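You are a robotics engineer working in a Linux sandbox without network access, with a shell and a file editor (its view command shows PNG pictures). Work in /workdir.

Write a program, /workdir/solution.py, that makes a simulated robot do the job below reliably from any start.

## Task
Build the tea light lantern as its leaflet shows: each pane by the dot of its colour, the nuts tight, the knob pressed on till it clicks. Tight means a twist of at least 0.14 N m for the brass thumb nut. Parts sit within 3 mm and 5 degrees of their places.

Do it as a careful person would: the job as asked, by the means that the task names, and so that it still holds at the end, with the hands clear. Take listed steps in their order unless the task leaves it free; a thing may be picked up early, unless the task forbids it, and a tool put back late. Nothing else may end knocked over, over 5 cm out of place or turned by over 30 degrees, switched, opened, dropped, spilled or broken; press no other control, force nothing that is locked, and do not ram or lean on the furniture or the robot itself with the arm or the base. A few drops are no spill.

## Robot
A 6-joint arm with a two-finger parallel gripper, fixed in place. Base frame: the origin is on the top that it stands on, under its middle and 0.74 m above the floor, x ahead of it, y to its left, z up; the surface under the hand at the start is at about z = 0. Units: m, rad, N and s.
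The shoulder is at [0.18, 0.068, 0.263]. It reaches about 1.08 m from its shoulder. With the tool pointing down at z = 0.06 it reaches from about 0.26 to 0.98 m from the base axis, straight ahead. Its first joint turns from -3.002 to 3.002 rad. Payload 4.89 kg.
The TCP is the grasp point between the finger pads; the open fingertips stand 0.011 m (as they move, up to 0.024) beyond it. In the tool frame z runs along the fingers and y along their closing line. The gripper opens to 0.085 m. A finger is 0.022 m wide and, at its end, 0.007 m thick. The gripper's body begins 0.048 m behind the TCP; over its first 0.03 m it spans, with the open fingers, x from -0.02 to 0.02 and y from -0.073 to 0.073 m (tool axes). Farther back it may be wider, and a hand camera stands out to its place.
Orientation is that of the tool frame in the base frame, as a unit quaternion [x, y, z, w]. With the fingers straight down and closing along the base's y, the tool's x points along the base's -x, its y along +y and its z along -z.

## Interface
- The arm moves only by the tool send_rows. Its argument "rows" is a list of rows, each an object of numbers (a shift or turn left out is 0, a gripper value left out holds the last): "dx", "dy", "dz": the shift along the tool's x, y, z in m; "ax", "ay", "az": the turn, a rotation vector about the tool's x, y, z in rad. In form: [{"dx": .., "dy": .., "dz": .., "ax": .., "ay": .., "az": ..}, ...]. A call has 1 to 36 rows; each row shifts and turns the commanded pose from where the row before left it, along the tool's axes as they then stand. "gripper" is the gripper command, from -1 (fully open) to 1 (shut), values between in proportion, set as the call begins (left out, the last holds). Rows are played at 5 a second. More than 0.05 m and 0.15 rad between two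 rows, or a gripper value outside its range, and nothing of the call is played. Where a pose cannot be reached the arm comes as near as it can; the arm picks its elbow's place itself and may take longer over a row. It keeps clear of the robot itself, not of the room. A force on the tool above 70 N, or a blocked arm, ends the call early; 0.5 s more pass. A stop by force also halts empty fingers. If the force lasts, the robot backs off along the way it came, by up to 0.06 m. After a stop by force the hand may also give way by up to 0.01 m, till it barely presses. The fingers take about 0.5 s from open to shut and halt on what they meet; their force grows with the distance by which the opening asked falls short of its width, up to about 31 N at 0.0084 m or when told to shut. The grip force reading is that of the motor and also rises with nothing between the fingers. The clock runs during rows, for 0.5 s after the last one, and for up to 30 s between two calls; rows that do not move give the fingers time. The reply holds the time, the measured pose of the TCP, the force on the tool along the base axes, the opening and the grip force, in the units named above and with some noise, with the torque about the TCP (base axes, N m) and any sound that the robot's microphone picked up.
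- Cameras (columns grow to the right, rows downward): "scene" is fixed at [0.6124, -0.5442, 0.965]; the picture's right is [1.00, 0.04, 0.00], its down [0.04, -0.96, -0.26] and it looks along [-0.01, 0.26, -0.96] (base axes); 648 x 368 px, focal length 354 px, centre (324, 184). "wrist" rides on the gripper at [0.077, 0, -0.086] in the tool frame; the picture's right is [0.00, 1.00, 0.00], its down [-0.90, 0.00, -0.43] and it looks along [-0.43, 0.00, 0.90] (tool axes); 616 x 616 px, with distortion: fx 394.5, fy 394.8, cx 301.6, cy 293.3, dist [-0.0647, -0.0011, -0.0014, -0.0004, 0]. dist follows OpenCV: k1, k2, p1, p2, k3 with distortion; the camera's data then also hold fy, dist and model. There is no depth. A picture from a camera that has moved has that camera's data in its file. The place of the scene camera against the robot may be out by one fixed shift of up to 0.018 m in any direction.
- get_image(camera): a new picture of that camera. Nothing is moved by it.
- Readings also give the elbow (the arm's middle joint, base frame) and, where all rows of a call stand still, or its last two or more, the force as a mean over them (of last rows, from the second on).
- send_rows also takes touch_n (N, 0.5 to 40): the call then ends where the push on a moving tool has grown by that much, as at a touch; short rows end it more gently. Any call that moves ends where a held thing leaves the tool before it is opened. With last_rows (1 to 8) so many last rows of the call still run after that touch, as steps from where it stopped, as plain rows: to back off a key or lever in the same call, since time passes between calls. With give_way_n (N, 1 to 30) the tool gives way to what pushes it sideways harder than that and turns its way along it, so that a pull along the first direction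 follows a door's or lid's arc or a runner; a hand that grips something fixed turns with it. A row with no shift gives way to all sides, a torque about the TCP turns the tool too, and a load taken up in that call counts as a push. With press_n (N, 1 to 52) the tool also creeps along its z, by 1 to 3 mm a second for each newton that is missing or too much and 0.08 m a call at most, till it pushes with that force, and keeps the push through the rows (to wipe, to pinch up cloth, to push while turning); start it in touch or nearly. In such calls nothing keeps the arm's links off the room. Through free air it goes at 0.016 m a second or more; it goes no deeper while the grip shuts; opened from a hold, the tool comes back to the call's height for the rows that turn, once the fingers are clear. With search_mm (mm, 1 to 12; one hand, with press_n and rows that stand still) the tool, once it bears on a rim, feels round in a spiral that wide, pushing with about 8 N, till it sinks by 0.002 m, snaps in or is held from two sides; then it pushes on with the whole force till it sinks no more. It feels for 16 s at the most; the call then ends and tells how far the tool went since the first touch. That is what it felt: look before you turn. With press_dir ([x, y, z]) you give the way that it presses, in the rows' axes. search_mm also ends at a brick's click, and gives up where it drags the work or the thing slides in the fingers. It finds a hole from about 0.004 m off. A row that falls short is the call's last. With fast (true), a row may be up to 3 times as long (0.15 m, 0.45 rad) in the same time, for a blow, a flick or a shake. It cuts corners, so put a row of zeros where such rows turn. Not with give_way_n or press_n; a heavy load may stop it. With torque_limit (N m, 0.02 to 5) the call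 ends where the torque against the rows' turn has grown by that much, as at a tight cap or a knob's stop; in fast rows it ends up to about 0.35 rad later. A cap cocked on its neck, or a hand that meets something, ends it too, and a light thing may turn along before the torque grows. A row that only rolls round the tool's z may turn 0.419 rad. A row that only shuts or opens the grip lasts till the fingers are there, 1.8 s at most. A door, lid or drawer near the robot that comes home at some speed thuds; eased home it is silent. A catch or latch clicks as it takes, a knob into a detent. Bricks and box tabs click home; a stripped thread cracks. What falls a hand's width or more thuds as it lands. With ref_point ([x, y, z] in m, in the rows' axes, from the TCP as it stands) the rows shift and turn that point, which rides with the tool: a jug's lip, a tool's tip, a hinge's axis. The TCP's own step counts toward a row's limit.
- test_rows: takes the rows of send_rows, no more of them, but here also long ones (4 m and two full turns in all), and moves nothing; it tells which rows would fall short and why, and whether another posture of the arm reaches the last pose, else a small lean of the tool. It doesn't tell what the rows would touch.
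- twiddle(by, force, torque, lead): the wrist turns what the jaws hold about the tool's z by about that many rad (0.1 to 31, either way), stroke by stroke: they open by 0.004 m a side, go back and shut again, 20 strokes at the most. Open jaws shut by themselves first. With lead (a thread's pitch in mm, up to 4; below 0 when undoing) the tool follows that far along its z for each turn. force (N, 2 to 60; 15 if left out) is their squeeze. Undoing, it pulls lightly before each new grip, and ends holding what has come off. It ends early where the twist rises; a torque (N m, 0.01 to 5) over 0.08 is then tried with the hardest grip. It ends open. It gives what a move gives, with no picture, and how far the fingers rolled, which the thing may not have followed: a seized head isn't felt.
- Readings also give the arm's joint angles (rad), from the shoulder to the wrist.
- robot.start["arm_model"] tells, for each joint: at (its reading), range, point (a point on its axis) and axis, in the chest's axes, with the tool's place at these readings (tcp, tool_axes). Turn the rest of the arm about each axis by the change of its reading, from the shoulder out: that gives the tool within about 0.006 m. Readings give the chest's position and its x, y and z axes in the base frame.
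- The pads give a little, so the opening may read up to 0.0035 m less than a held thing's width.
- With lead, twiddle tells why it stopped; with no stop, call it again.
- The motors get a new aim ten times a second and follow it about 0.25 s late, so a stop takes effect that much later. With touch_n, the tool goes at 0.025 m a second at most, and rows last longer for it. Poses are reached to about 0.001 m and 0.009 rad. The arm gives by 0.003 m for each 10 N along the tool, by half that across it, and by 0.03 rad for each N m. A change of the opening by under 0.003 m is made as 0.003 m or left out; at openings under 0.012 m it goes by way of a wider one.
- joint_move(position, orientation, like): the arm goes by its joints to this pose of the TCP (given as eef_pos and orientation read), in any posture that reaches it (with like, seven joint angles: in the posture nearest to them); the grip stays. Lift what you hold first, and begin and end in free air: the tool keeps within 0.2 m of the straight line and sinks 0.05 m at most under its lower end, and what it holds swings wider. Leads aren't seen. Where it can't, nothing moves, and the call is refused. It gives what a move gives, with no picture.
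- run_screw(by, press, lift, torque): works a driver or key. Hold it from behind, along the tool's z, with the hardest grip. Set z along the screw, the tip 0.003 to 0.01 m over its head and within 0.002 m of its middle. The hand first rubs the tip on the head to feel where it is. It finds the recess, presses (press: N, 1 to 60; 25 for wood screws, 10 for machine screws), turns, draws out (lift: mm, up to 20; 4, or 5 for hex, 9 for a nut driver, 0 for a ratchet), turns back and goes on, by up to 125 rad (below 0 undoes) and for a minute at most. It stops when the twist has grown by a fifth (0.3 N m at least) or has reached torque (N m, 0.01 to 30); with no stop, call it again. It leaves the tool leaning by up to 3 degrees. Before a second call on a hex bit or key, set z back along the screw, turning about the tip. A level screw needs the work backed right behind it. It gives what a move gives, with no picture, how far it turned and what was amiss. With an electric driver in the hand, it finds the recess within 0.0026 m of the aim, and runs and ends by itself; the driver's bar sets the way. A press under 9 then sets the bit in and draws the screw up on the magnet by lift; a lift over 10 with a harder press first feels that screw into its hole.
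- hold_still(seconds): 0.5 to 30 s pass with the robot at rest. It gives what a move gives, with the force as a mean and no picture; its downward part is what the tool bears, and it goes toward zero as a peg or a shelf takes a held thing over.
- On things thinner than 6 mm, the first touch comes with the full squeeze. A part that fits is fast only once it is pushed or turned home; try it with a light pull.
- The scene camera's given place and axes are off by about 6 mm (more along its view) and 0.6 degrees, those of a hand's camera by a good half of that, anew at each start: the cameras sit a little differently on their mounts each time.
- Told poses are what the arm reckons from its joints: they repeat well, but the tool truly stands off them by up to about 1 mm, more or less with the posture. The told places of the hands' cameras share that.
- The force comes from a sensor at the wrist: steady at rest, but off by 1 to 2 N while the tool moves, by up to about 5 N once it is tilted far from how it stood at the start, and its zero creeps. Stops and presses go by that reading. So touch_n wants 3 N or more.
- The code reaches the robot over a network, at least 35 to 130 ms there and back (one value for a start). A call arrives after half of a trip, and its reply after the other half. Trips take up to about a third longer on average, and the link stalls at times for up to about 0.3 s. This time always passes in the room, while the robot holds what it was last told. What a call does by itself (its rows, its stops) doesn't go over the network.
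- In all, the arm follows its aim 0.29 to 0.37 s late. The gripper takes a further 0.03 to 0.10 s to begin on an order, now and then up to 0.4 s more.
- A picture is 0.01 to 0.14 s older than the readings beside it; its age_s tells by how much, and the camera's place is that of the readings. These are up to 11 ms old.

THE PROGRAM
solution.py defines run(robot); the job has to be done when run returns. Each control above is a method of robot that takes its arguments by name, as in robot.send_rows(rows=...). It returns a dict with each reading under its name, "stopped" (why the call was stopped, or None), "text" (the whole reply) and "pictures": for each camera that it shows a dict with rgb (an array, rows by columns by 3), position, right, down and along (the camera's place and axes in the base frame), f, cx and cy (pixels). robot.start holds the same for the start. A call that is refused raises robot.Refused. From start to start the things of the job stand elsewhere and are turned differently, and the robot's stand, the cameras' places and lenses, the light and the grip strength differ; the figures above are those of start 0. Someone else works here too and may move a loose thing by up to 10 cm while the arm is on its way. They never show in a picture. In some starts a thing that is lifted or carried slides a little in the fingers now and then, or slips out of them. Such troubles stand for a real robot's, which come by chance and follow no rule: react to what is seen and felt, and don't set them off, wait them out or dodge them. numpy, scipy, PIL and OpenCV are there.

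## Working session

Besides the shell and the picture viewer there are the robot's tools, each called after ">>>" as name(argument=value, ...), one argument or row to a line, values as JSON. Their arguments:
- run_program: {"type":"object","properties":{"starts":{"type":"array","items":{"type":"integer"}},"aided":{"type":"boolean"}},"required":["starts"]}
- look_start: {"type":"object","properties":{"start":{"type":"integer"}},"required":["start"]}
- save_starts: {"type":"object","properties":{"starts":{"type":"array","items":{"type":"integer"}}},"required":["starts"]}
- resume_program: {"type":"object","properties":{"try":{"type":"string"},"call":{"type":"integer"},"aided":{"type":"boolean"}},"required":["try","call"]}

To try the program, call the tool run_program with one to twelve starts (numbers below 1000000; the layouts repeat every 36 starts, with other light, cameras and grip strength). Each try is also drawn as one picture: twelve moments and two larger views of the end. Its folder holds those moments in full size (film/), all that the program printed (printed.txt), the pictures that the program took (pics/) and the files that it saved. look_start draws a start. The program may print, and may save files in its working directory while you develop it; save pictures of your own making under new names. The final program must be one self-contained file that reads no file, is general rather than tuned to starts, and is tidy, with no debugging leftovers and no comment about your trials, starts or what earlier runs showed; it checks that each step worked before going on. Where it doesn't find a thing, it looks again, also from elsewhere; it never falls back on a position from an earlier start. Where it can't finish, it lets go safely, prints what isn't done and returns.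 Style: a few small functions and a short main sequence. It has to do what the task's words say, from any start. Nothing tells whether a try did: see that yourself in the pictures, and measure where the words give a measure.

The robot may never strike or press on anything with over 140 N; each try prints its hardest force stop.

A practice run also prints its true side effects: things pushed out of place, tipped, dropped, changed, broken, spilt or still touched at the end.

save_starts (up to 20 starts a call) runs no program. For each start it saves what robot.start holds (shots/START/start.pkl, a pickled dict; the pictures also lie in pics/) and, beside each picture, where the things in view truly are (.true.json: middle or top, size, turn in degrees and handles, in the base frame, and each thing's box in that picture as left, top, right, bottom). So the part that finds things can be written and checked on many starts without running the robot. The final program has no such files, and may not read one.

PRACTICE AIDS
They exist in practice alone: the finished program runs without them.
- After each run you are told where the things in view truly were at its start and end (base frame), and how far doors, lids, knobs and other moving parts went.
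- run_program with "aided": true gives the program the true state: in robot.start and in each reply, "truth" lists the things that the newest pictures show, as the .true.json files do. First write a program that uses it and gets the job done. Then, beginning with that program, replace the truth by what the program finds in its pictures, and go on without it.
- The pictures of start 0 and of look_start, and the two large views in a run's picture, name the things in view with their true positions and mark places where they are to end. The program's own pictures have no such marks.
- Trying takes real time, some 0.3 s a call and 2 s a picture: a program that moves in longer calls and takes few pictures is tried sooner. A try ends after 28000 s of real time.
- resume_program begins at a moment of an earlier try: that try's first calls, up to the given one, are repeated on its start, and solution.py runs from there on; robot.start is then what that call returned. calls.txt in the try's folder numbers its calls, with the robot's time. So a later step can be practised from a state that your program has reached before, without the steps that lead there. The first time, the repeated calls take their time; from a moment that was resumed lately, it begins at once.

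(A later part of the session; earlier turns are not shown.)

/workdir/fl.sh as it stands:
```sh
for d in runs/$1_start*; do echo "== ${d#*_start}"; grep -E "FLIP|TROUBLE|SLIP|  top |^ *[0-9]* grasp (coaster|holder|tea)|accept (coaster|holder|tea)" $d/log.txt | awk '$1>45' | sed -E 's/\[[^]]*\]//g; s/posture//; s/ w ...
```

>>> run_program(
  starts=[9,13,19,24,31],
  aided=true,
)

```text
start 9: the program ran to its end; ended at 1238 s after 618 calls; force stops 0; side effects: none; picture: runs/033_start9/film.png
truly, at the start (base frame, m): slate lantern base middle [0.325, 0.711, 0.056], turned 46.0 degrees; cork coaster middle [0.314, 0.472, 0.007], turned 136.0 degrees; tea light holder middle [0.115, 0.641, 0.007], turned 159.0 degrees; white tea light middle [0.194, 0.605, 0.014], turned -77.0 degrees; grooved post middle [0.228, 0.415, 0.039], turned 67.0 degrees; grooved post middle [0.241, 0.567, 0.039], turned -116.0 degrees; grooved post middle [0.365, 0.597, 0.039], turned -151.0 degrees; grooved post middle [0.1, 0.741, 0.039], turned 66.0 degrees; red pane middle [0.55, 0.846, 0.042], turned 35.0 degrees; yellow pane middle [0.598, 0.777, 0.042], turned 35.0 degrees; green pane middle [0.528, 0.879, 0.042], turned 35.0 degrees; blue pane middle [0.575, 0.81, 0.042], turned 35.0 degrees; top frame middle [0.043, 0.55, 0.017], turned 40.0 degrees; copper vent cowl middle [0.19, 0.791, 0.025], turned 43.0 degrees; brass thumb nut middle [0.5, 0.696, 0.009], turned 26.0 degrees; brass thumb nut middle [0.473, 0.763, 0.009], turned 143.0 degrees
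truly, at the end (base frame, m): slate lantern base middle [0.325, 0.711, 0.056], turned 46.0 degrees; cork coaster middle [0.325, 0.711, 0.023], turned 150.0 degrees; tea light holder middle [0.325, 0.711, 0.032], turned -158.0 degrees; white tea light middle [0.325, 0.711, 0.042], turned -97.0 degrees; grooved post middle [0.228, 0.415, 0.039], turned 67.0 degrees; grooved post middle [0.241, 0.567, 0.039], turned -116.0 degrees; grooved post middle [0.365, 0.597, 0.039], turned -151.0 degrees; grooved post middle [0.1, 0.741, 0.039], turned 66.0 degrees; red pane middle [0.55, 0.846, 0.042], turned 35.0 degrees; yellow pane middle [0.598, 0.777, 0.042], turned 35.0 degrees; green pane middle [0.528, 0.879, 0.042], turned 35.0 degrees; blue pane middle [0.575, 0.81, 0.042], turned 35.0 degrees; top frame middle [0.043, 0.55, 0.017], turned 40.0 degrees; copper vent cowl middle [0.19, 0.791, 0.025], turned 43.0 degrees; brass thumb nut middle [0.5, 0.696, 0.009], turned 26.0 degrees; brass thumb nut middle [0.473, 0.763, 0.009], turned 143.0 degrees
The lantern is built.

start 13: the program ran to its end; ended at 631 s after 387 calls; force stops 0; side effects: none; picture: runs/033_start13/film.png
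truly, at the start (base frame, m): slate lantern base middle [0.548, -0.402, 0.056], turned 41.0 degrees; cork coaster middle [0.366, -0.348, 0.007], turned 33.0 degrees; tea light holder middle [0.373, -0.001, 0.007], turned -127.0 degrees; white tea light middle [0.702, -0.159, 0.014], turned 123.0 degrees; grooved post middle [0.604, -0.226, 0.039], turned -44.0 degrees; grooved post middle [0.329, -0.192, 0.039], turned 26.0 degrees; grooved post middle [0.495, -0.306, 0.039], turned -145.0 degrees; grooved post middle [0.381, -0.128, 0.039], turned 52.0 degrees; red pane middle [0.831, -0.461, 0.042], turned -43.0 degrees; yellow pane middle [0.774, -0.522, 0.042], turned -43.0 degrees; green pane middle [0.858, -0.432, 0.042], turned -43.0 degrees; blue pane middle [0.801, -0.493, 0.042], turned -43.0 degrees; top frame middle [0.511, -0.021, 0.017], turned -41.0 degrees; copper vent cowl middle [0.463, -0.162, 0.025], turned 21.0 degrees; brass thumb nut middle [0.639, -0.466, 0.009], turned -16.0 degrees; brass thumb nut middle [0.638, -0.343, 0.009], turned -33.0 degrees
truly, at the end (base frame, m): slate lantern base middle [0.548, -0.402, 0.056], turned 41.0 degrees; cork coaster middle [0.548, -0.402, 0.023], turned -55.0 degrees; tea light holder middle [0.548, -0.403, 0.032], turned -179.0 degrees; white tea light middle [0.549, -0.403, 0.042], turned 31.0 degrees; grooved post middle [0.604, -0.226, 0.039], turned -44.0 degrees; grooved post middle [0.329, -0.192, 0.039], turned 26.0 degrees; grooved post middle [0.495, -0.306, 0.039], turned -145.0 degrees; grooved post middle [0.381, -0.128, 0.039], turned 52.0 degrees; yellow pane middle [0.774, -0.522, 0.042], turned -43.0 degrees; green pane middle [0.858, -0.432, 0.042], turned -43.0 degrees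; blue pane middle [0.801, -0.493, 0.042], turned -43.0 degrees; top frame middle [0.511, -0.021, 0.017], turned -41.0 degrees; copper vent cowl middle [0.463, -0.162, 0.025], turned 21.0 degrees; brass thumb nut middle [0.45, -0.536, 0.009], turned -36.0 degrees; brass thumb nut middle [0.674, -0.279, 0.009], turned -86.0 degrees; brass thumb nut middle [0.752, -0.311, 0.009], turned 95.0 degrees
The lantern is built.

start 19: the program ran to its end; ended at 805 s after 416 calls; force stops 0; side effects: none; picture: runs/033_start19/film.png
truly, at the start (base frame, m): slate lantern base middle [0.494, -0.333, 0.056], turned 34.0 degrees; cork coaster middle [0.455, -0.139, 0.007], turned 138.0 degrees; tea light holder middle [0.733, -0.333, 0.007], turned -27.0 degrees; white tea light middle [0.496, -0.05, 0.014], turned -52.0 degrees; grooved post middle [0.526, -0.202, 0.039], turned 60.0 degrees; grooved post middle [0.565, 0.018, 0.039], turned -48.0 degrees; grooved post middle [0.369, -0.06, 0.039], turned 119.0 degrees; grooved post middle [0.623, -0.211, 0.039], turned 158.0 degrees; red pane middle [0.796, -0.414, 0.042], turned -43.0 degrees; yellow pane middle [0.739, -0.475, 0.042], turned -43.0 degrees; green pane middle [0.823, -0.384, 0.042], turned -43.0 degrees; blue pane middle [0.766, -0.446, 0.042], turned -43.0 degrees; top frame middle [0.484, 0.088, 0.017], turned -37.0 degrees; copper vent cowl middle [0.649, -0.104, 0.025], turned -35.0 degrees; brass thumb nut middle [0.65, -0.409, 0.009], turned -26.0 degrees; brass thumb nut middle [0.656, -0.305, 0.009], turned -28.0 degrees
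truly, at the end (base frame, m): slate lantern base middle [0.494, -0.333, 0.056], turned 34.0 degrees; cork coaster middle [0.495, -0.333, 0.024], turned -69.0 degrees; tea light holder middle [0.494, -0.333, 0.032], turned -23.0 degrees; white tea light middle [0.494, -0.333, 0.042], turned 127.0 degrees; grooved post middle [0.526, -0.202, 0.039], turned 60.0 degrees; grooved post middle [0.565, 0.018, 0.039], turned -48.0 degrees; grooved post middle [0.369, -0.06, 0.039], turned 119.0 degrees; grooved post middle [0.623, -0.211, 0.039], turned 158.0 degrees; yellow pane middle [0.739, -0.475, 0.042], turned -43.0 degrees; green pane middle [0.823, -0.384, 0.042], turned -43.0 degrees; blue pane middle [0.766, -0.446, 0.042], turned -43.0 degrees; top frame middle [0.484, 0.088, 0.017], turned -37.0 degrees; copper vent cowl middle [0.649, -0.104, 0.025], turned -35.0 degrees; brass thumb nut middle [0.65, -0.409, 0.009], turned -26.0 degrees; brass thumb nut middle [0.656, -0.305, 0.009], turned -28.0 degrees; brass thumb nut middle [0.371, -0.219, 0.009], turned -80.0 degrees
The lantern is built.

start 24: the program ran to its end; ended at 1203 s after 634 calls; force stops 0; side effects: none; picture: runs/033_start24/film.png
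truly, at the start (base frame, m): slate lantern base middle [0.604, -0.404, 0.056], turned -49.0 degrees; cork coaster middle [0.521, -0.195, 0.007], turned -33.0 degrees; tea light holder middle [0.699, -0.54, 0.007], turned 98.0 degrees; white tea light middle [0.657, -0.188, 0.014], turned -32.0 degrees; grooved post middle [0.386, -0.113, 0.039], turned 146.0 degrees; grooved post middle [0.649, -0.292, 0.039], turned 177.0 degrees; grooved post middle [0.757, -0.294, 0.039], turned -83.0 degrees; grooved post middle [0.445, -0.135, 0.039], turned 128.0 degrees; red pane middle [0.89, -0.523, 0.042], turned -39.0 degrees; yellow pane middle [0.838, -0.588, 0.042], turned -39.0 degrees; green pane middle [0.916, -0.492, 0.042], turned -39.0 degrees; blue pane middle [0.863, -0.556, 0.042], turned -39.0 degrees; top frame middle [0.62, -0.068, 0.017], turned -43.0 degrees; copper vent cowl middle [0.765, -0.198, 0.025], turned -40.0 degrees; brass thumb nut middle [0.751, -0.435, 0.009], turned 2.0 degrees; brass thumb nut middle [0.89, -0.324, 0.009], turned -118.0 degrees
truly, at the end (base frame, m): slate lantern base middle [0.604, -0.404, 0.056], turned -49.0 degrees; cork coaster middle [0.604, -0.404, 0.023], turned -49.0 degrees; tea light holder middle [0.604, -0.403, 0.032], turned 179.0 degrees; white tea light middle [0.604, -0.403, 0.042], turned -155.0 degrees; grooved post middle [0.386, -0.113, 0.039], turned 146.0 degrees; grooved post middle [0.649, -0.292, 0.039], turned 177.0 degrees; grooved post middle [0.757, -0.294, 0.039], turned -83.0 degrees; grooved post middle [0.445, -0.135, 0.039], turned 128.0 degrees; red pane middle [0.89, -0.523, 0.042], turned -39.0 degrees; yellow pane middle [0.838, -0.588, 0.042], turned -39.0 degrees; green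 pane middle [0.916, -0.492, 0.042], turned -39.0 degrees; blue pane middle [0.863, -0.556, 0.042], turned -39.0 degrees; top frame middle [0.62, -0.068, 0.017], turned -43.0 degrees; copper vent cowl middle [0.765, -0.198, 0.025], turned -40.0 degrees; brass thumb nut middle [0.751, -0.435, 0.009], turned 2.0 degrees; brass thumb nut middle [0.89, -0.324, 0.009], turned -118.0 degrees
The lantern is built.

start 31: the program ran to its end; ended at 1013 s after 523 calls; force stops 0; side effects: none; picture: runs/033_start31/film.png
truly, at the start (base frame, m): slate lantern base middle [0.582, -0.321, 0.056], turned 170.0 degrees; cork coaster middle [0.349, -0.162, 0.007], turned -110.0 degrees; tea light holder middle [0.502, -0.169, 0.007], turned -107.0 degrees; white tea light middle [0.618, -0.138, 0.014], turned 59.0 degrees; grooved post middle [0.36, -0.249, 0.039], turned 145.0 degrees; grooved post middle [0.423, -0.394, 0.039], turned 111.0 degrees; grooved post middle [0.554, -0.073, 0.039], turned 96.0 degrees; grooved post middle [0.458, -0.123, 0.039], turned 163.0 degrees; red pane middle [0.771, -0.499, 0.042], turned -35.0 degrees; yellow pane middle [0.723, -0.567, 0.042], turned -35.0 degrees; green pane middle [0.795, -0.466, 0.042], turned -35.0 degrees; blue pane middle [0.746, -0.535, 0.042], turned -35.0 degrees; top frame middle [0.505, 0.031, 0.017], turned -67.0 degrees; copper vent cowl middle [0.685, -0.191, 0.025], turned -44.0 degrees; brass thumb nut middle [0.61, -0.484, 0.009], turned 62.0 degrees; brass thumb nut middle [0.776, -0.366, 0.009], turned 60.0 degrees
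truly, at the end (base frame, m): slate lantern base middle [0.582, -0.321, 0.056], turned 170.0 degrees; cork coaster middle [0.582, -0.321, 0.023], turned -178.0 degrees; tea light holder middle [0.582, -0.321, 0.032], turned 58.0 degrees; white tea light middle [0.582, -0.321, 0.042], turned 23.0 degrees; grooved post middle [0.36, -0.249, 0.039], turned 145.0 degrees; grooved post middle [0.423, -0.394, 0.039], turned 111.0 degrees; grooved post middle [0.458, -0.123, 0.039], turned 163.0 degrees; red pane middle [0.771, -0.499, 0.042], turned -35.0 degrees; yellow pane middle [0.723, -0.567, 0.042], turned -35.0 degrees; green pane middle [0.795, -0.466, 0.042], turned -35.0 degrees; blue pane middle [0.746, -0.535, 0.042], turned -35.0 degrees; copper vent cowl middle [0.685, -0.191, 0.025], turned -44.0 degrees; brass thumb nut middle [0.61, -0.484, 0.009], turned 62.0 degrees; brass thumb nut middle [0.776, -0.366, 0.009], turned 60.0 degrees; brass thumb nut middle [0.725, -0.25, 0.009], turned -65.0 degrees; brass thumb nut middle [0.769, -0.218, 0.009], turned 103.0 degrees
The lantern is built.
```

```bash
cd /workdir && bash fl.sh 033
```

```text
== 13
 115 gr co 180 L48; 173 acc co 90 0.72; 173 gr co 90 L48; 206 ! co has gone; 228 acc co 90 0.69; 228 gr co 90 L42; 300 acc co 0 0.67; 300 gr co 0 L0; 352 top 0.21; 354 gr ho 180 L30; 386 SLIP ho at 39.00 38.60 0.00; 386 ! ho slipped out of the fingers; 408 acc ho 0 0.80; 408 gr ho 0 L0; 459 top 0.21; 461 gr tea 180 L36; 492 SLIP tea at 34.00 33.10 0.10; 492 ! tea slipped out of the fingers; 526 acc tea 0 0.71; 526 gr tea 0 L0; 555 SLIP tea at 34.00 33.50 0.00; 555 ! tea slipped out of the fingers; 578 acc tea 0 0.72; 578 gr tea 0 L0;
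== 19
 82 gr co 180 L36; 142 acc co 180 0.70; 142 gr co 180 L48; 214 acc co 180 0.67; 214 gr co 180 L48; 284 acc co 90 0.72; 284 FLIPPED co; 324 acc co 90 0.78; 324 gr co 90 L48; 399 acc co 0 0.68; 399 gr co 0 L0; 452 top 0.32; 454 gr ho 180 L36; 476 ! fingers met something beside the ; 504 acc ho 0 0.78; 504 gr ho 0 L0; 558 top -0.08; 561 gr tea 180 L42; 621 acc tea 90 0.69; 621 gr tea 90 L42; 653 !; 683 acc tea 90 0.67; 683 gr tea 90 L48; 763 acc tea 0 0.74; 763 gr tea 0 L0;
== 24
 70 gr co 180 L48; 168 acc co 90 0.66; 168 gr co 90 L48; 242 acc co 0 0.65; 242 FLIPPED co; 273 acc co 180 0.64; 273 gr co 180 L48; 347 acc co 90 0.71; 347 gr co 90 L48; 414 acc co 0 0.69; 414 gr co 0 L0; 471 top 0.29; 474 gr ho 180 L48; 534 acc ho 90 0.80; 534 gr ho 90 L48; 602 acc ho 0 0.75; 602 FLIPPED ho; 639 acc ho 180 0.77; 639 gr ho 180 L48; 710 acc ho 90 0.81; 710 gr ho 90 L48; 779 acc ho 0 0.80; 779 gr ho 0 L0; 831 top -0.11; 834 gr tea 180 L30; 903 acc tea 90 0.65; 903 gr tea 90 L48; 980 acc tea 0 0.76; 980 FLIPPED tea;1017 acc tea 156 0.75;1017 gr tea 156 L52;1082 acc tea 90 0.63;1082 gr tea 90 L48;1158 acc tea 0 0.71;1158 gr tea 0 L0;
== 31
 114 acc co 90 0.71; 114 gr co 90 L48; 182 acc co 0 0.66; 182 FLIPPED co; 217 acc co 180 0.63; 217 gr co 180 L48; 289 acc co 90 0.74; 289 gr co 90 L48; 354 acc co 0 0.71; 354 gr co 0 L0; 408 top 0.00; 410 gr ho 180 L42; 466 acc ho 180 0.77; 466 gr ho 180 L42; 534 acc ho 90 0.84; 534 gr ho 90 L42; 608 acc ho 0 0.78; 608 FLIPPED ho; 644 acc ho 180 0.77; 644 gr ho 180 L48; 690 SLIP ho at 39.00 39.70 0.10; 690 ! ho slipped out of the fingers; 718 acc ho 90 0.85; 718 gr ho 90 L42; 762 SLIP ho at 39.00 39.70 0.00; 762 ! ho slipped out of the fingers; 789 acc ho 90 0.84; 789 gr ho 90 L30; 860 acc ho 0 0.81; 860 gr ho 0 L0; 913 top -0.20; 916 gr tea 180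 L42; 941 ! tea has gone; 967 acc tea 0 0.76; 967 gr tea 0 L0;
== 9
 190 ! nut has gone; 257 gr co 180 L48; 315 acc co 90 0.74; 315 gr co 90 L48; 379 acc co 0 0.60; 379 FLIPPED co; 411 acc co 180 0.64; 411 gr co 180 L48; 486 acc co 90 0.71; 486 gr co 90 L48; 550 acc co 0 0.70; 550 gr co 0 L0; 604 top 0.55; 606 gr ho 180 L36; 671 acc ho 90 0.87; 671 gr ho 90 L48; 738 acc ho 0 0.78; 738 FLIPPED ho; 772 acc ho 180 0.80; 772 gr ho 180 L48; 843 acc ho 90 0.84; 843 gr ho 90 L48; 910 acc ho 0 0.79; 910 gr ho 0 L0; 966 top 0.45; 968 gr tea 180 L42;1030 acc tea 90 0.62;1030 gr tea 90 L42;1070 ! tea has gone;1099 acc tea 90 0.66;1099 gr tea 90 L48;1178 acc tea 0 0.73;1178 gr tea 0 L3;
```

```bash
cd /workdir && ls && cat build.sh && cat devhooks.py && cat lint.py && wc -l src/* && cat src/g_main.py
```

```text
__pycache__
build.sh
cal0.py
cols.pkl
dev.py
devhooks.py
dims.py
drops.py
e1.py
e10.py
e11.py
e12.py
e13.py
e14.py
e15.py
e16.py
e17.py
e18.py
e19.py
e2.py
e20.py
e21.py
e22.py
e23.py
e24.py
e25.py
e26.py
e27.py
e28.py
e29.py
e3.py
e30.py
e31.py
e32.py
e33.py
e34.py
e4.py
e5.py
e6.py
e7.py
e8.py
e9.py
ed.py
fl.sh
geo.py
lib0.py
lint.py
mont.py
mounts.pkl
old
pics
runs
shots
shows.py
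slips.py
sm.sh
solution.py
src
start0
t1.py
t2.py
tab.py
tr.py
v
vis0.py
vw.py
x_drop.py
x_drop2.py
x_drop3.py
x_drop4.py
x_flip.py
#!/bin/bash
cd /workdir; cat src/*.py devhooks.py > solution.py; for a in "$@"; do if [ -f "$a" ]; then cat "$a" >> solution.py; else echo "$a" >> solution.py; fi; done; python lint.py


import pickle as _pk, time as _time, os as _os, glob as _glob
DEV_MOST=14; DEV_BY=4; DEV_STOP=99; DEV_RESUME=None
_log=[None]; _t0=_time.time(); _shown=[]; _bench=[None]; _count=[0]; _truth={}
def note(*a):
    if _log[0] is None: _log[0]=open('log.txt','w')
    def f(x):
        if isinstance(x,np.ndarray): return '['+' '.join('%.2f'%v if abs(v)<10 else '%.1f'%v for v in x.ravel())+']'
        if isinstance(x,(float,np.floating)): return '%.2f'%x
        if isinstance(x,(tuple,list)): return '('+' '.join(f(y) for y in x)+')'
        return str(x)[:110]
    t=_bench[0].arm.reply['t'] if _bench[0] else 0
    print('%4.0f'%t,*map(f,a),file=_log[0],flush=True)
def snap(bench,v,reply):
    _bench[0]=bench; _count[0]+=1; v.number=_count[0]; tr=reply.get('truth')
    v.meta=dict(tool=v.tool,seat=bench.seat,gap=bench.arm.gap,wood=bench.wood,held=bench.held and bench.held.shape.name,hold=bench.hold,t=bench.arm.reply['t'],
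        things=[(_key(t.shape),t.pose) for t in bench.loose+list(bench.racks.values())],lantern=bench.lantern.pose,parts=[(t.shape.name,t.pose) for t in bench.lantern.shape.parts],truth=tr)
    _pk.dump(v.meta,open('view%03d.pkl'%_count[0],'wb'))
    if tr and bench.held:
        c=[t for t in (tr['things'] if isinstance(tr,dict) else tr) if bench.held.shape.name in t['name'] and (bench.held.shape is not TEA_LIGHT or 'white' in t['name'])]
        if c and norm(np.array([t['centre'] for t in c])*1000-bench.held.middle(),axis=1).min()<40:
            m=apply(v.tool@bench.hold,UP*(14 if bench.held.shape is TEA_LIGHT else bench.held.shape.height/2)); t=min(c,key=lambda t:norm(np.array(t['centre'])*1000-m))
            note('    v%d truth-est (tool axes)'%v.number,v.tool[:3,:3].T@(np.array(t['centre'])*1000-m),'tilt',t['tilt'])
def show(view,shape,place,others=()):
    p=view.project(apply(place,view.edges(shape,place,others)[0])); q=view.project(apply(place,shape.edges[:,:3]))
    c=(q.min(0)+q.max(0))/2; h=int(min(308,max(q.max(0)-q.min(0))/2+25)); lo=np.clip(c-h,0,616-2*h).astype(int); z=300/(2*h)
    im=cv2.resize(view.rgb[lo[1]:lo[1]+2*h,lo[0]:lo[0]+2*h,::-1],(300,300),interpolation=cv2.INTER_CUBIC if z>1 else cv2.INTER_AREA)
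    for r in (p-lo+.5)*z-.5: cv2.circle(im,tuple(np.round(r*16).astype(int).tolist()),10,(255,255,0),-1,cv2.LINE_AA,4)
    cv2.putText(im,'%s v%d t%.0f'%(shape.name,view.number,_bench[0].arm.reply['t']),(3,14),0,.45,(0,255,0),1)
    _shown.append(1); cv2.imwrite('show%03d.jpg'%len(_shown),im)
_SH={s.name:s for s in [BASE,*KIT,RACK]}
def _key(s): return s.name if s.part is s else (s.name,s.tilt,s.waist,s.grip[0])
def _shape(k): return _SH[k] if isinstance(k,str) else ([s for s in FALLEN if _key(s)==k] or [Tipped(_SH[k[0]],*k[1:])])[0]
def checkpoint(bench):
    bench.robot.hold_still(seconds=0.5); n=len(bench.lantern.shape.parts)
    d=dict(seat=bench.seat,told_seat=bench.told_seat,wood=bench.wood,dots=bench.dots,base=bench.lantern.pose,aim=bench.arm.aim,pose=bench.arm.pose,t=bench.arm.reply['t'],
        racks=[(k.name,t.pose) for k,t in bench.racks.items()],loose=[(_key(t.shape),t.pose) for t in bench.loose],built=[(t.shape.name,t.pose) for t in bench.lantern.shape.parts],
        overview=[getattr(v,'source',(None,v.number)) for v in bench.overview])
    _pk.dump(d,open('cp_%02d.pkl'%n,'wb')); note('CHECKPOINT',n,'real',_time.time()-_t0,'cpu',_time.process_time(),'MB',__import__('resource').getrusage(0).ru_maxrss//1000)
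def dev_begin(b):
    _bench[0]=b; t=b.robot.start['t']
    if t<1: return
    best=[(abs(d['t']+.6-t)+norm(d['pose'][:3,3]-b.arm.pose[:3,3]),f,d) for f in _glob.glob(DEV_RESUME or '/workdir/runs/*/cp_[0-9][0-9].pkl') for d in [_pk.load(open(f,'rb'))]]
    e,path,d=min(best,key=lambda x:x[0]); note('RESUME',path,e); here=_os.path.dirname(path)
    b.arm.aim=d['aim'] if e<3 else b.arm.aim; b.seat,b.told_seat,b.wood,b.dots=d['seat'],d['told_seat'],d['wood'],d['dots']; b.lantern.pose=d['base']
    b.racks={_SH[n]:Thing(RACK,p) for n,p in d.get('racks',[])}
    for n,p in d['loose']: b.put(Thing(_shape(n),p),p)
    for n,p in d['built']: b.lantern.shape.add(_SH[n],p)
    for src,k in d['overview']:
        v=load_views(src or here,[k])[0]; v.source=(src or here,k); b.overview.append(v.table_only())
    b.map=open_table(b.overview,b.things())
def dev_trouble(b,trouble):
    _count.append(1)
    if len(_count)>DEV_MOST or str(trouble).startswith('no ') and str(trouble).endswith('found'): raise SystemExit('dev stop: %s'%trouble)
    if 'slipped' in str(trouble): note(b.arm.reply['text'].replace('\n',' | ')[-89:])
def load_views(d,which=None):
    import json
    fs=[f for f in sorted(_glob.glob(d+'/pics/*_wrist.png'),key=lambda f:int(f.split('/')[-1].split('_')[0]))]; ps=sorted(_glob.glob(d+'/view*.pkl')); fs=fs[len(fs)-len(ps):]; out=[]
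    last=_pk.load(open(ps[-1],'rb'))
    for k,(f,p) in enumerate(zip(fs,ps),1):
        if which is not None and k not in which: continue
        P=json.load(open(f[:-4]+'.json')); P['rgb']=cv2.imread(f)[:,:,::-1].copy(); m=_pk.load(open(p,'rb'))
        v=View(P,m['tool'],last['seat'],m['gap'],last['wood']); v.number=k; v.meta=m; v.things=[Thing(_shape(n),q) for n,q in m['things']]
        if 'lantern' in m:
            v.lantern=Thing(Lantern(),m['lantern'])
            for n,q in m['parts']: v.lantern.shape.add(_SH[n],q)
        out.append(v)
    return out
_SH['junk']=Shape('junk','none',[turned((20,0),(20,30))])
import ast,inspect,builtins,sys,symtable
src=open('/workdir/solution.py').read(); g={'__name__':'x'}; exec(compile(src,'s','exec'),g); tree=ast.parse(src)
meth={}
for c in g.values():
    if inspect.isclass(c) and c.__module__=='x':
        for n,f in vars(c).items():
            if inspect.isfunction(f): meth.setdefault(n,[]).append(f)
def ok(f,n,extra):
    try: inspect.signature(f).bind(*[0]*(len(n.args)+extra),**{k.arg:0 for k in n.keywords if k.arg}); return True
    except TypeError: return False
for n in ast.walk(tree):
    if isinstance(n,ast.Call) and not any(isinstance(a,ast.Starred) for a in n.args):
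        if isinstance(n.func,ast.Name) and getattr(g.get(n.func.id),'__module__','')=='x' and n.func.id!='Trouble' and not ok(g[n.func.id],n,0): print('args',n.lineno,n.func.id)
        if isinstance(n.func,ast.Attribute) and n.func.attr in meth and n.func.attr!='__init__' and not any(ok(f,n,1) for f in meth[n.func.attr]) and n.func.attr not in('add','read'): print('args',n.lineno,n.func.attr)
stored={n.attr for n in ast.walk(tree) if isinstance(n,ast.Attribute) and isinstance(n.ctx,ast.Store)}
for n in ast.walk(tree):
    if isinstance(n,ast.Attribute) and isinstance(n.value,ast.Name) and n.value.id in('bench','self','arm','thing','shape','view') and n.attr not in stored and n.attr not in meth: print('attr',n.lineno,n.attr)
def walk(t):
    for s in t.get_symbols():
        if t.get_name()!='top' and s.is_global() and s.is_referenced() and s.get_name() not in g and not hasattr(builtins,s.get_name()): print('undefined',t.get_name(),s.get_name())
    for c in t.get_children(): walk(c)
walk(symtable.symtable(src,'s','exec'))
used={n.id for n in ast.walk(tree) if isinstance(n,ast.Name) and isinstance(n.ctx,ast.Load)}|{n.attr for n in ast.walk(tree) if isinstance(n,ast.Attribute)}
print('unused',[k for k in list(g)+list(meth) if k not in used and not k.startswith('_') and k!='run'])
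   97 src/a_geometry.py
  226 src/b_shapes.py
  122 src/c_arm.py
  372 src/d_vision.py
  297 src/e_bench.py
  469 src/f_work.py
  134 src/g_main.py
 1717 total


# ---------------------------------------------------------------- the job

ATTEMPTS = 7


def leaflet(dots):
    """The steps in their order: the part, its seat on the base and the height at which it begins to go in."""
    return [(COASTER, flat(z=17), 20), (HOLDER, flat(z=25.5), 30), (TEA_LIGHT, flat(z=27.5), 39),
            *[(POST, flat(x, y, 17, k * PI / 2), ROD_TOP) for k, (x, y) in enumerate(CORNERS)],
            *[(pane, flat(yaw=dots[pane.colour] * PI / 2) @ flat(ROD, 0, 20.5, PI / 2), 95) for pane in PANES],
            (FRAME, flat(z=95), ROD_TOP),
            *[(NUT, flat(*CORNERS[k], 111), ROD_TOP) for k in (0, 2, 1, 3)],
            (COWL, flat(z=98), 105), (KNOB, flat(z=141.5), 148)]


def get_bearings(bench):
    """Finds the base, starting where the scene camera looks, and then the loose parts."""
    scene = camera_pose(bench.robot.start["pictures"]["scene"])
    guess = bearing(scene[:3, 3] - scene[:3, 2] * scene[2, 3] / scene[2, 2])
    for attempts_left in (2, 1, 0):
        bench.lantern.pose = bench.find_base(guess)
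        try:
            bench.study_base()
            break
        except Trouble:
            if not attempts_left:
                raise
    bench.take_stock()


def make_room(bench):
    """Moves the small parts away that the hand could hardly get at once the lantern has grown beside them."""
    finished = Thing(Lantern(), bench.lantern.pose)
    for shape, seat, _ in leaflet(bench.dots):
        finished.shape.add(shape, seat)
    for thing in [thing for thing in bench.loose if thing.shape in (NUT, COWL, KNOB)]:
        if not any(reachable(tool) and clearance(hand_points(tool, opening), [finished]) > 8
                   for cost, (tool, opening) in grasps(thing) if cost < 0.1):
            note("hemmed in", thing.shape.name, thing.pose[:2, 3])  # dev
            pick(bench, thing, None)
            set_down(bench)


def take(bench, part, seat):
    """Gets a part into the fingers so that it can be set on its seat; gives the seat in the turn that suits."""
    for _ in range(6):
        if not bench.held:
            pick(bench, bench.find(part, seat), seat)
        for turned_seat in placings(bench, bench.held.shape, bench.hold, seat) if not bench.held.shape.tilt else []:
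            if bench.route(bench.lantern.pose @ turned_seat @ inv(bench.hold)):
                return turned_seat
        regrip(bench)
    raise Trouble(f"no grasp of the {part.name} suits its place")


def fit_part(bench, shape, seat, entry):
    """One step of the leaflet."""
    turned_seat = take(bench, shape, seat)
    note("  seat", turned_seat[:3, 3], yaw_of(turned_seat) / DEG)  # dev
    thing = bench.held
    bench.arm.sounds = ""
    insert(bench, turned_seat, entry)
    done = True
    if shape is NUT:
        done, seat = screw_down(bench), raised(seat, FRAME_TOP - seat[2, 3])
    release(bench)
    bench.forget(thing)
    if shape in FEELING_HEIGHTS and not feel_top(bench, shape, seat):
        raise Trouble(f"the {shape.name} does not sit right")
    if shape is KNOB:
        done = press_home(bench, turned_seat)
    view = bench.look()
    place, score = match([view], shape, bench.lantern.pose @ seat, 2, others=bench.things())
    note("  left", done, (inv(bench.lantern.pose @ seat) @ place)[:3, 3], score, has_colour([view], shape, place))  # dev
    show(view, shape, place)  # dev
    if score < POOR_FIT and not has_colour([view], shape, place):
        raise Trouble(f"the {shape.name} did not stay in its place")
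    if not done:
        bench.faults.append(f"the {shape.name} is not home")
    bench.lantern.shape.add(shape, seat)


def recover(bench):
    """Makes a fresh start: a held thing is gripped anew; else the place of the trouble is looked at again."""
    if bench.held:
        regrip(bench)
    else:
        point = bench.arm.pose[:3, 3]
        bench.move(raised(bench.arm.aim, 70))
        bench.arm.grip(FULL_GAP)
        bench.review(point)


def carry_out(bench, action, *arguments):
    """Does something, with several fresh starts after trouble."""
    for attempt in range(ATTEMPTS):
        try:
            if attempt:
                recover(bench)
            return action(bench, *arguments)
        except Trouble as trouble:
            note("TROUBLE", trouble)  # dev
            dev_trouble(bench, trouble)  # dev
            if attempt == ATTEMPTS - 1:
                raise


def withdraw(bench):
    """Puts down what is still held and takes the hand clear."""
    with contextlib.suppress(Trouble):
        if bench.held:
            set_down(bench)
    bench.arm.move(raised(bench.arm.aim, max(30, 260 - bench.arm.aim[2, 3])))


def run(robot):
    bench = Bench(robot)
    dev_begin(bench)  # dev
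    try:
        if not bench.dots:  # dev
            get_bearings(bench)
        if not bench.lantern.shape.parts:  # dev
            with contextlib.suppress(Trouble):
                carry_out(bench, make_room)
        checkpoint(bench)  # dev
        for step in leaflet(bench.dots)[len(bench.lantern.shape.parts):DEV_STOP]:
            carry_out(bench, fit_part, *step)
            checkpoint(bench)  # dev
    except (Trouble, robot.Refused) as trouble:
        bench.faults.append(f"{trouble}, so the lantern has only {len(bench.lantern.shape.parts)} of its parts")
    withdraw(bench)
    print("Not done: " + "; ".join(bench.faults) + "." if bench.faults else "The lantern is built.")
```

```bash
cd /workdir && grep -n "# dev\|DEV_" src/*
```

```text
src/d_vision.py:31:        self.rgb = picture["rgb"]  # dev
src/e_bench.py:51:        snap(self, view, reply)  # dev
src/e_bench.py:57:        if not arrived: note("    stop", self.arm.pose[:3, 3], "gap", self.arm.gap, self.arm.reply["stopped"], self.arm.sounds[-30:])  # dev
src/e_bench.py:61:            note("SLIP", lost.shape.name, "at", (self.arm.pose @ self.hold - self.origin)[:3, 3], self.arm.asked, self.arm.gap, self.arm.reply["grasp_force"])  # dev
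src/e_bench.py:112:        note("    no view of", point, distance, yaw)  # dev
src/e_bench.py:126:                note("base", place[:2, 3], score)  # dev
src/e_bench.py:142:        note("seat", correction[:3, 3], turn_of(correction) * 1000, place[:3, 3], yaw_of(place) / DEG, [match([view], BASE, place, 0)[1] for view in views])  # dev
src/e_bench.py:158:        note("  lantern", (inv(before) @ place)[:3, 3], yaw_of(inv(before) @ place) / DEG, score)  # dev
src/e_bench.py:162:        show(view, self.lantern.shape, place)  # dev
src/e_bench.py:214:        note("candidates", *["%s t%d %s %.2f;" % (t.shape.name, t.shape.tilt, t.pose[:3, 3].round(), s) for s, t in found[:24]])  # dev
src/e_bench.py:220:                note("accept", thing.shape.name, thing.shape.tilt, thing.pose[:3, 3], yaw_of(thing.pose) / DEG, score)  # dev
src/e_bench.py:239:                note("  aslant", thing.shape.name, thing.shape.tilt, place[:3, 3], tilt_of(place) / DEG, score)  # dev
src/e_bench.py:266:        note("  see", thing.shape.name, (inv(thing.pose) @ place)[:3, 3], turn_of(inv(thing.pose) @ place) / DEG, score, colour_share(views, thing.shape.colour, apply(place, thing.shape.inside))[0].mean())  # dev
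src/e_bench.py:267:        show(views[0], thing.shape, place)  # dev
src/f_work.py:128:            note("grasp", thing.shape.name, thing.shape.tilt, tool[:3, 3], "posture", np.array(posture(tool)), "lean", (PI - tilt_of(tool)) / DEG, "way", len(way), "opening", opening, "hold x", (inv(tool) @ thing.pose)[0, 3])  # dev
src/f_work.py:196:    note("  straddle", level, bench.arm.reply["ft_force"])  # dev
src/f_work.py:199:    note("  straddled", arrived, (inv(hinge) @ bench.arm.pose @ inv(tool) @ hinge)[:3, 3], bench.arm.reply["ft_force"])  # dev
src/f_work.py:223:    note("  closed", width, arm.asked, arm.gap, arm.reply["grasp_force"])  # dev
src/f_work.py:244:    note("  hold moved", view.tool[:3, :3].T @ (place - thing.pose)[:3, 3], turn_of(inv(thing.pose) @ place) / DEG, match([view], shape, place, 0)[1])  # dev
src/f_work.py:262:    note("  hold", (hold - bench.hold)[:3, 3], turn_of(hold @ inv(bench.hold)) / DEG, score, "gap", bench.arm.gap)  # dev
src/f_work.py:263:    show(view, bench.held.shape, view.tool @ hold)  # dev
src/f_work.py:265:        note("  SLID")  # dev
src/f_work.py:279:    note("  miss", miss, _)  # dev
src/f_work.py:290:    note("  lower", height, arrived, "foot", (inv(bench.lantern.pose) @ bench.arm.pose @ bench.hold)[:3, 3], np.array(bench.arm.reply["ft_force"]))  # dev
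src/f_work.py:354:            note("touch down", bench.held.shape.name, bench.held.shape.tilt, place[:3, 3], "lean", 180 - tilt_of(bench.hold) / DEG)  # dev
src/f_work.py:399:    note("  squared up", (inv(view.tool) @ place)[:3, 3], match([view], PANE_CORNER, place, 0)[1], len(view.edges(PANE_CORNER, place)[0]))  # dev
src/f_work.py:434:    note("  top", height)  # dev
src/f_work.py:453:            note("  press", force, arm.pose[2, 3] - tool[2, 3], arm.reply["ft_force"], arm.sounds)  # dev
src/f_work.py:463:        reply = bench.arm.act(bench.robot.twiddle(by=DEV_BY, force=15, torque=0.2, lead=1))
src/f_work.py:465:        note("  twiddle", rolled, foot_height(bench), reply["stopped"], bench.arm.sounds)  # dev
src/f_work.py:466:        if DEV_BY < 20: return True  # dev
src/g_main.py:41:            note("hemmed in", thing.shape.name, thing.pose[:2, 3])  # dev
src/g_main.py:61:    note("  seat", turned_seat[:3, 3], yaw_of(turned_seat) / DEG)  # dev
src/g_main.py:76:    note("  left", done, (inv(bench.lantern.pose @ seat) @ place)[:3, 3], score, has_colour([view], shape, place))  # dev
src/g_main.py:77:    show(view, shape, place)  # dev
src/g_main.py:104:            note("TROUBLE", trouble)  # dev
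src/g_main.py:105:            dev_trouble(bench, trouble)  # dev
src/g_main.py:120:    dev_begin(bench)  # dev
src/g_main.py:122:        if not bench.dots:  # dev
src/g_main.py:124:        if not bench.lantern.shape.parts:  # dev
src/g_main.py:127:        checkpoint(bench)  # dev
src/g_main.py:128:        for step in leaflet(bench.dots)[len(bench.lantern.shape.parts):DEV_STOP]:
src/g_main.py:130:            checkpoint(bench)  # dev
```

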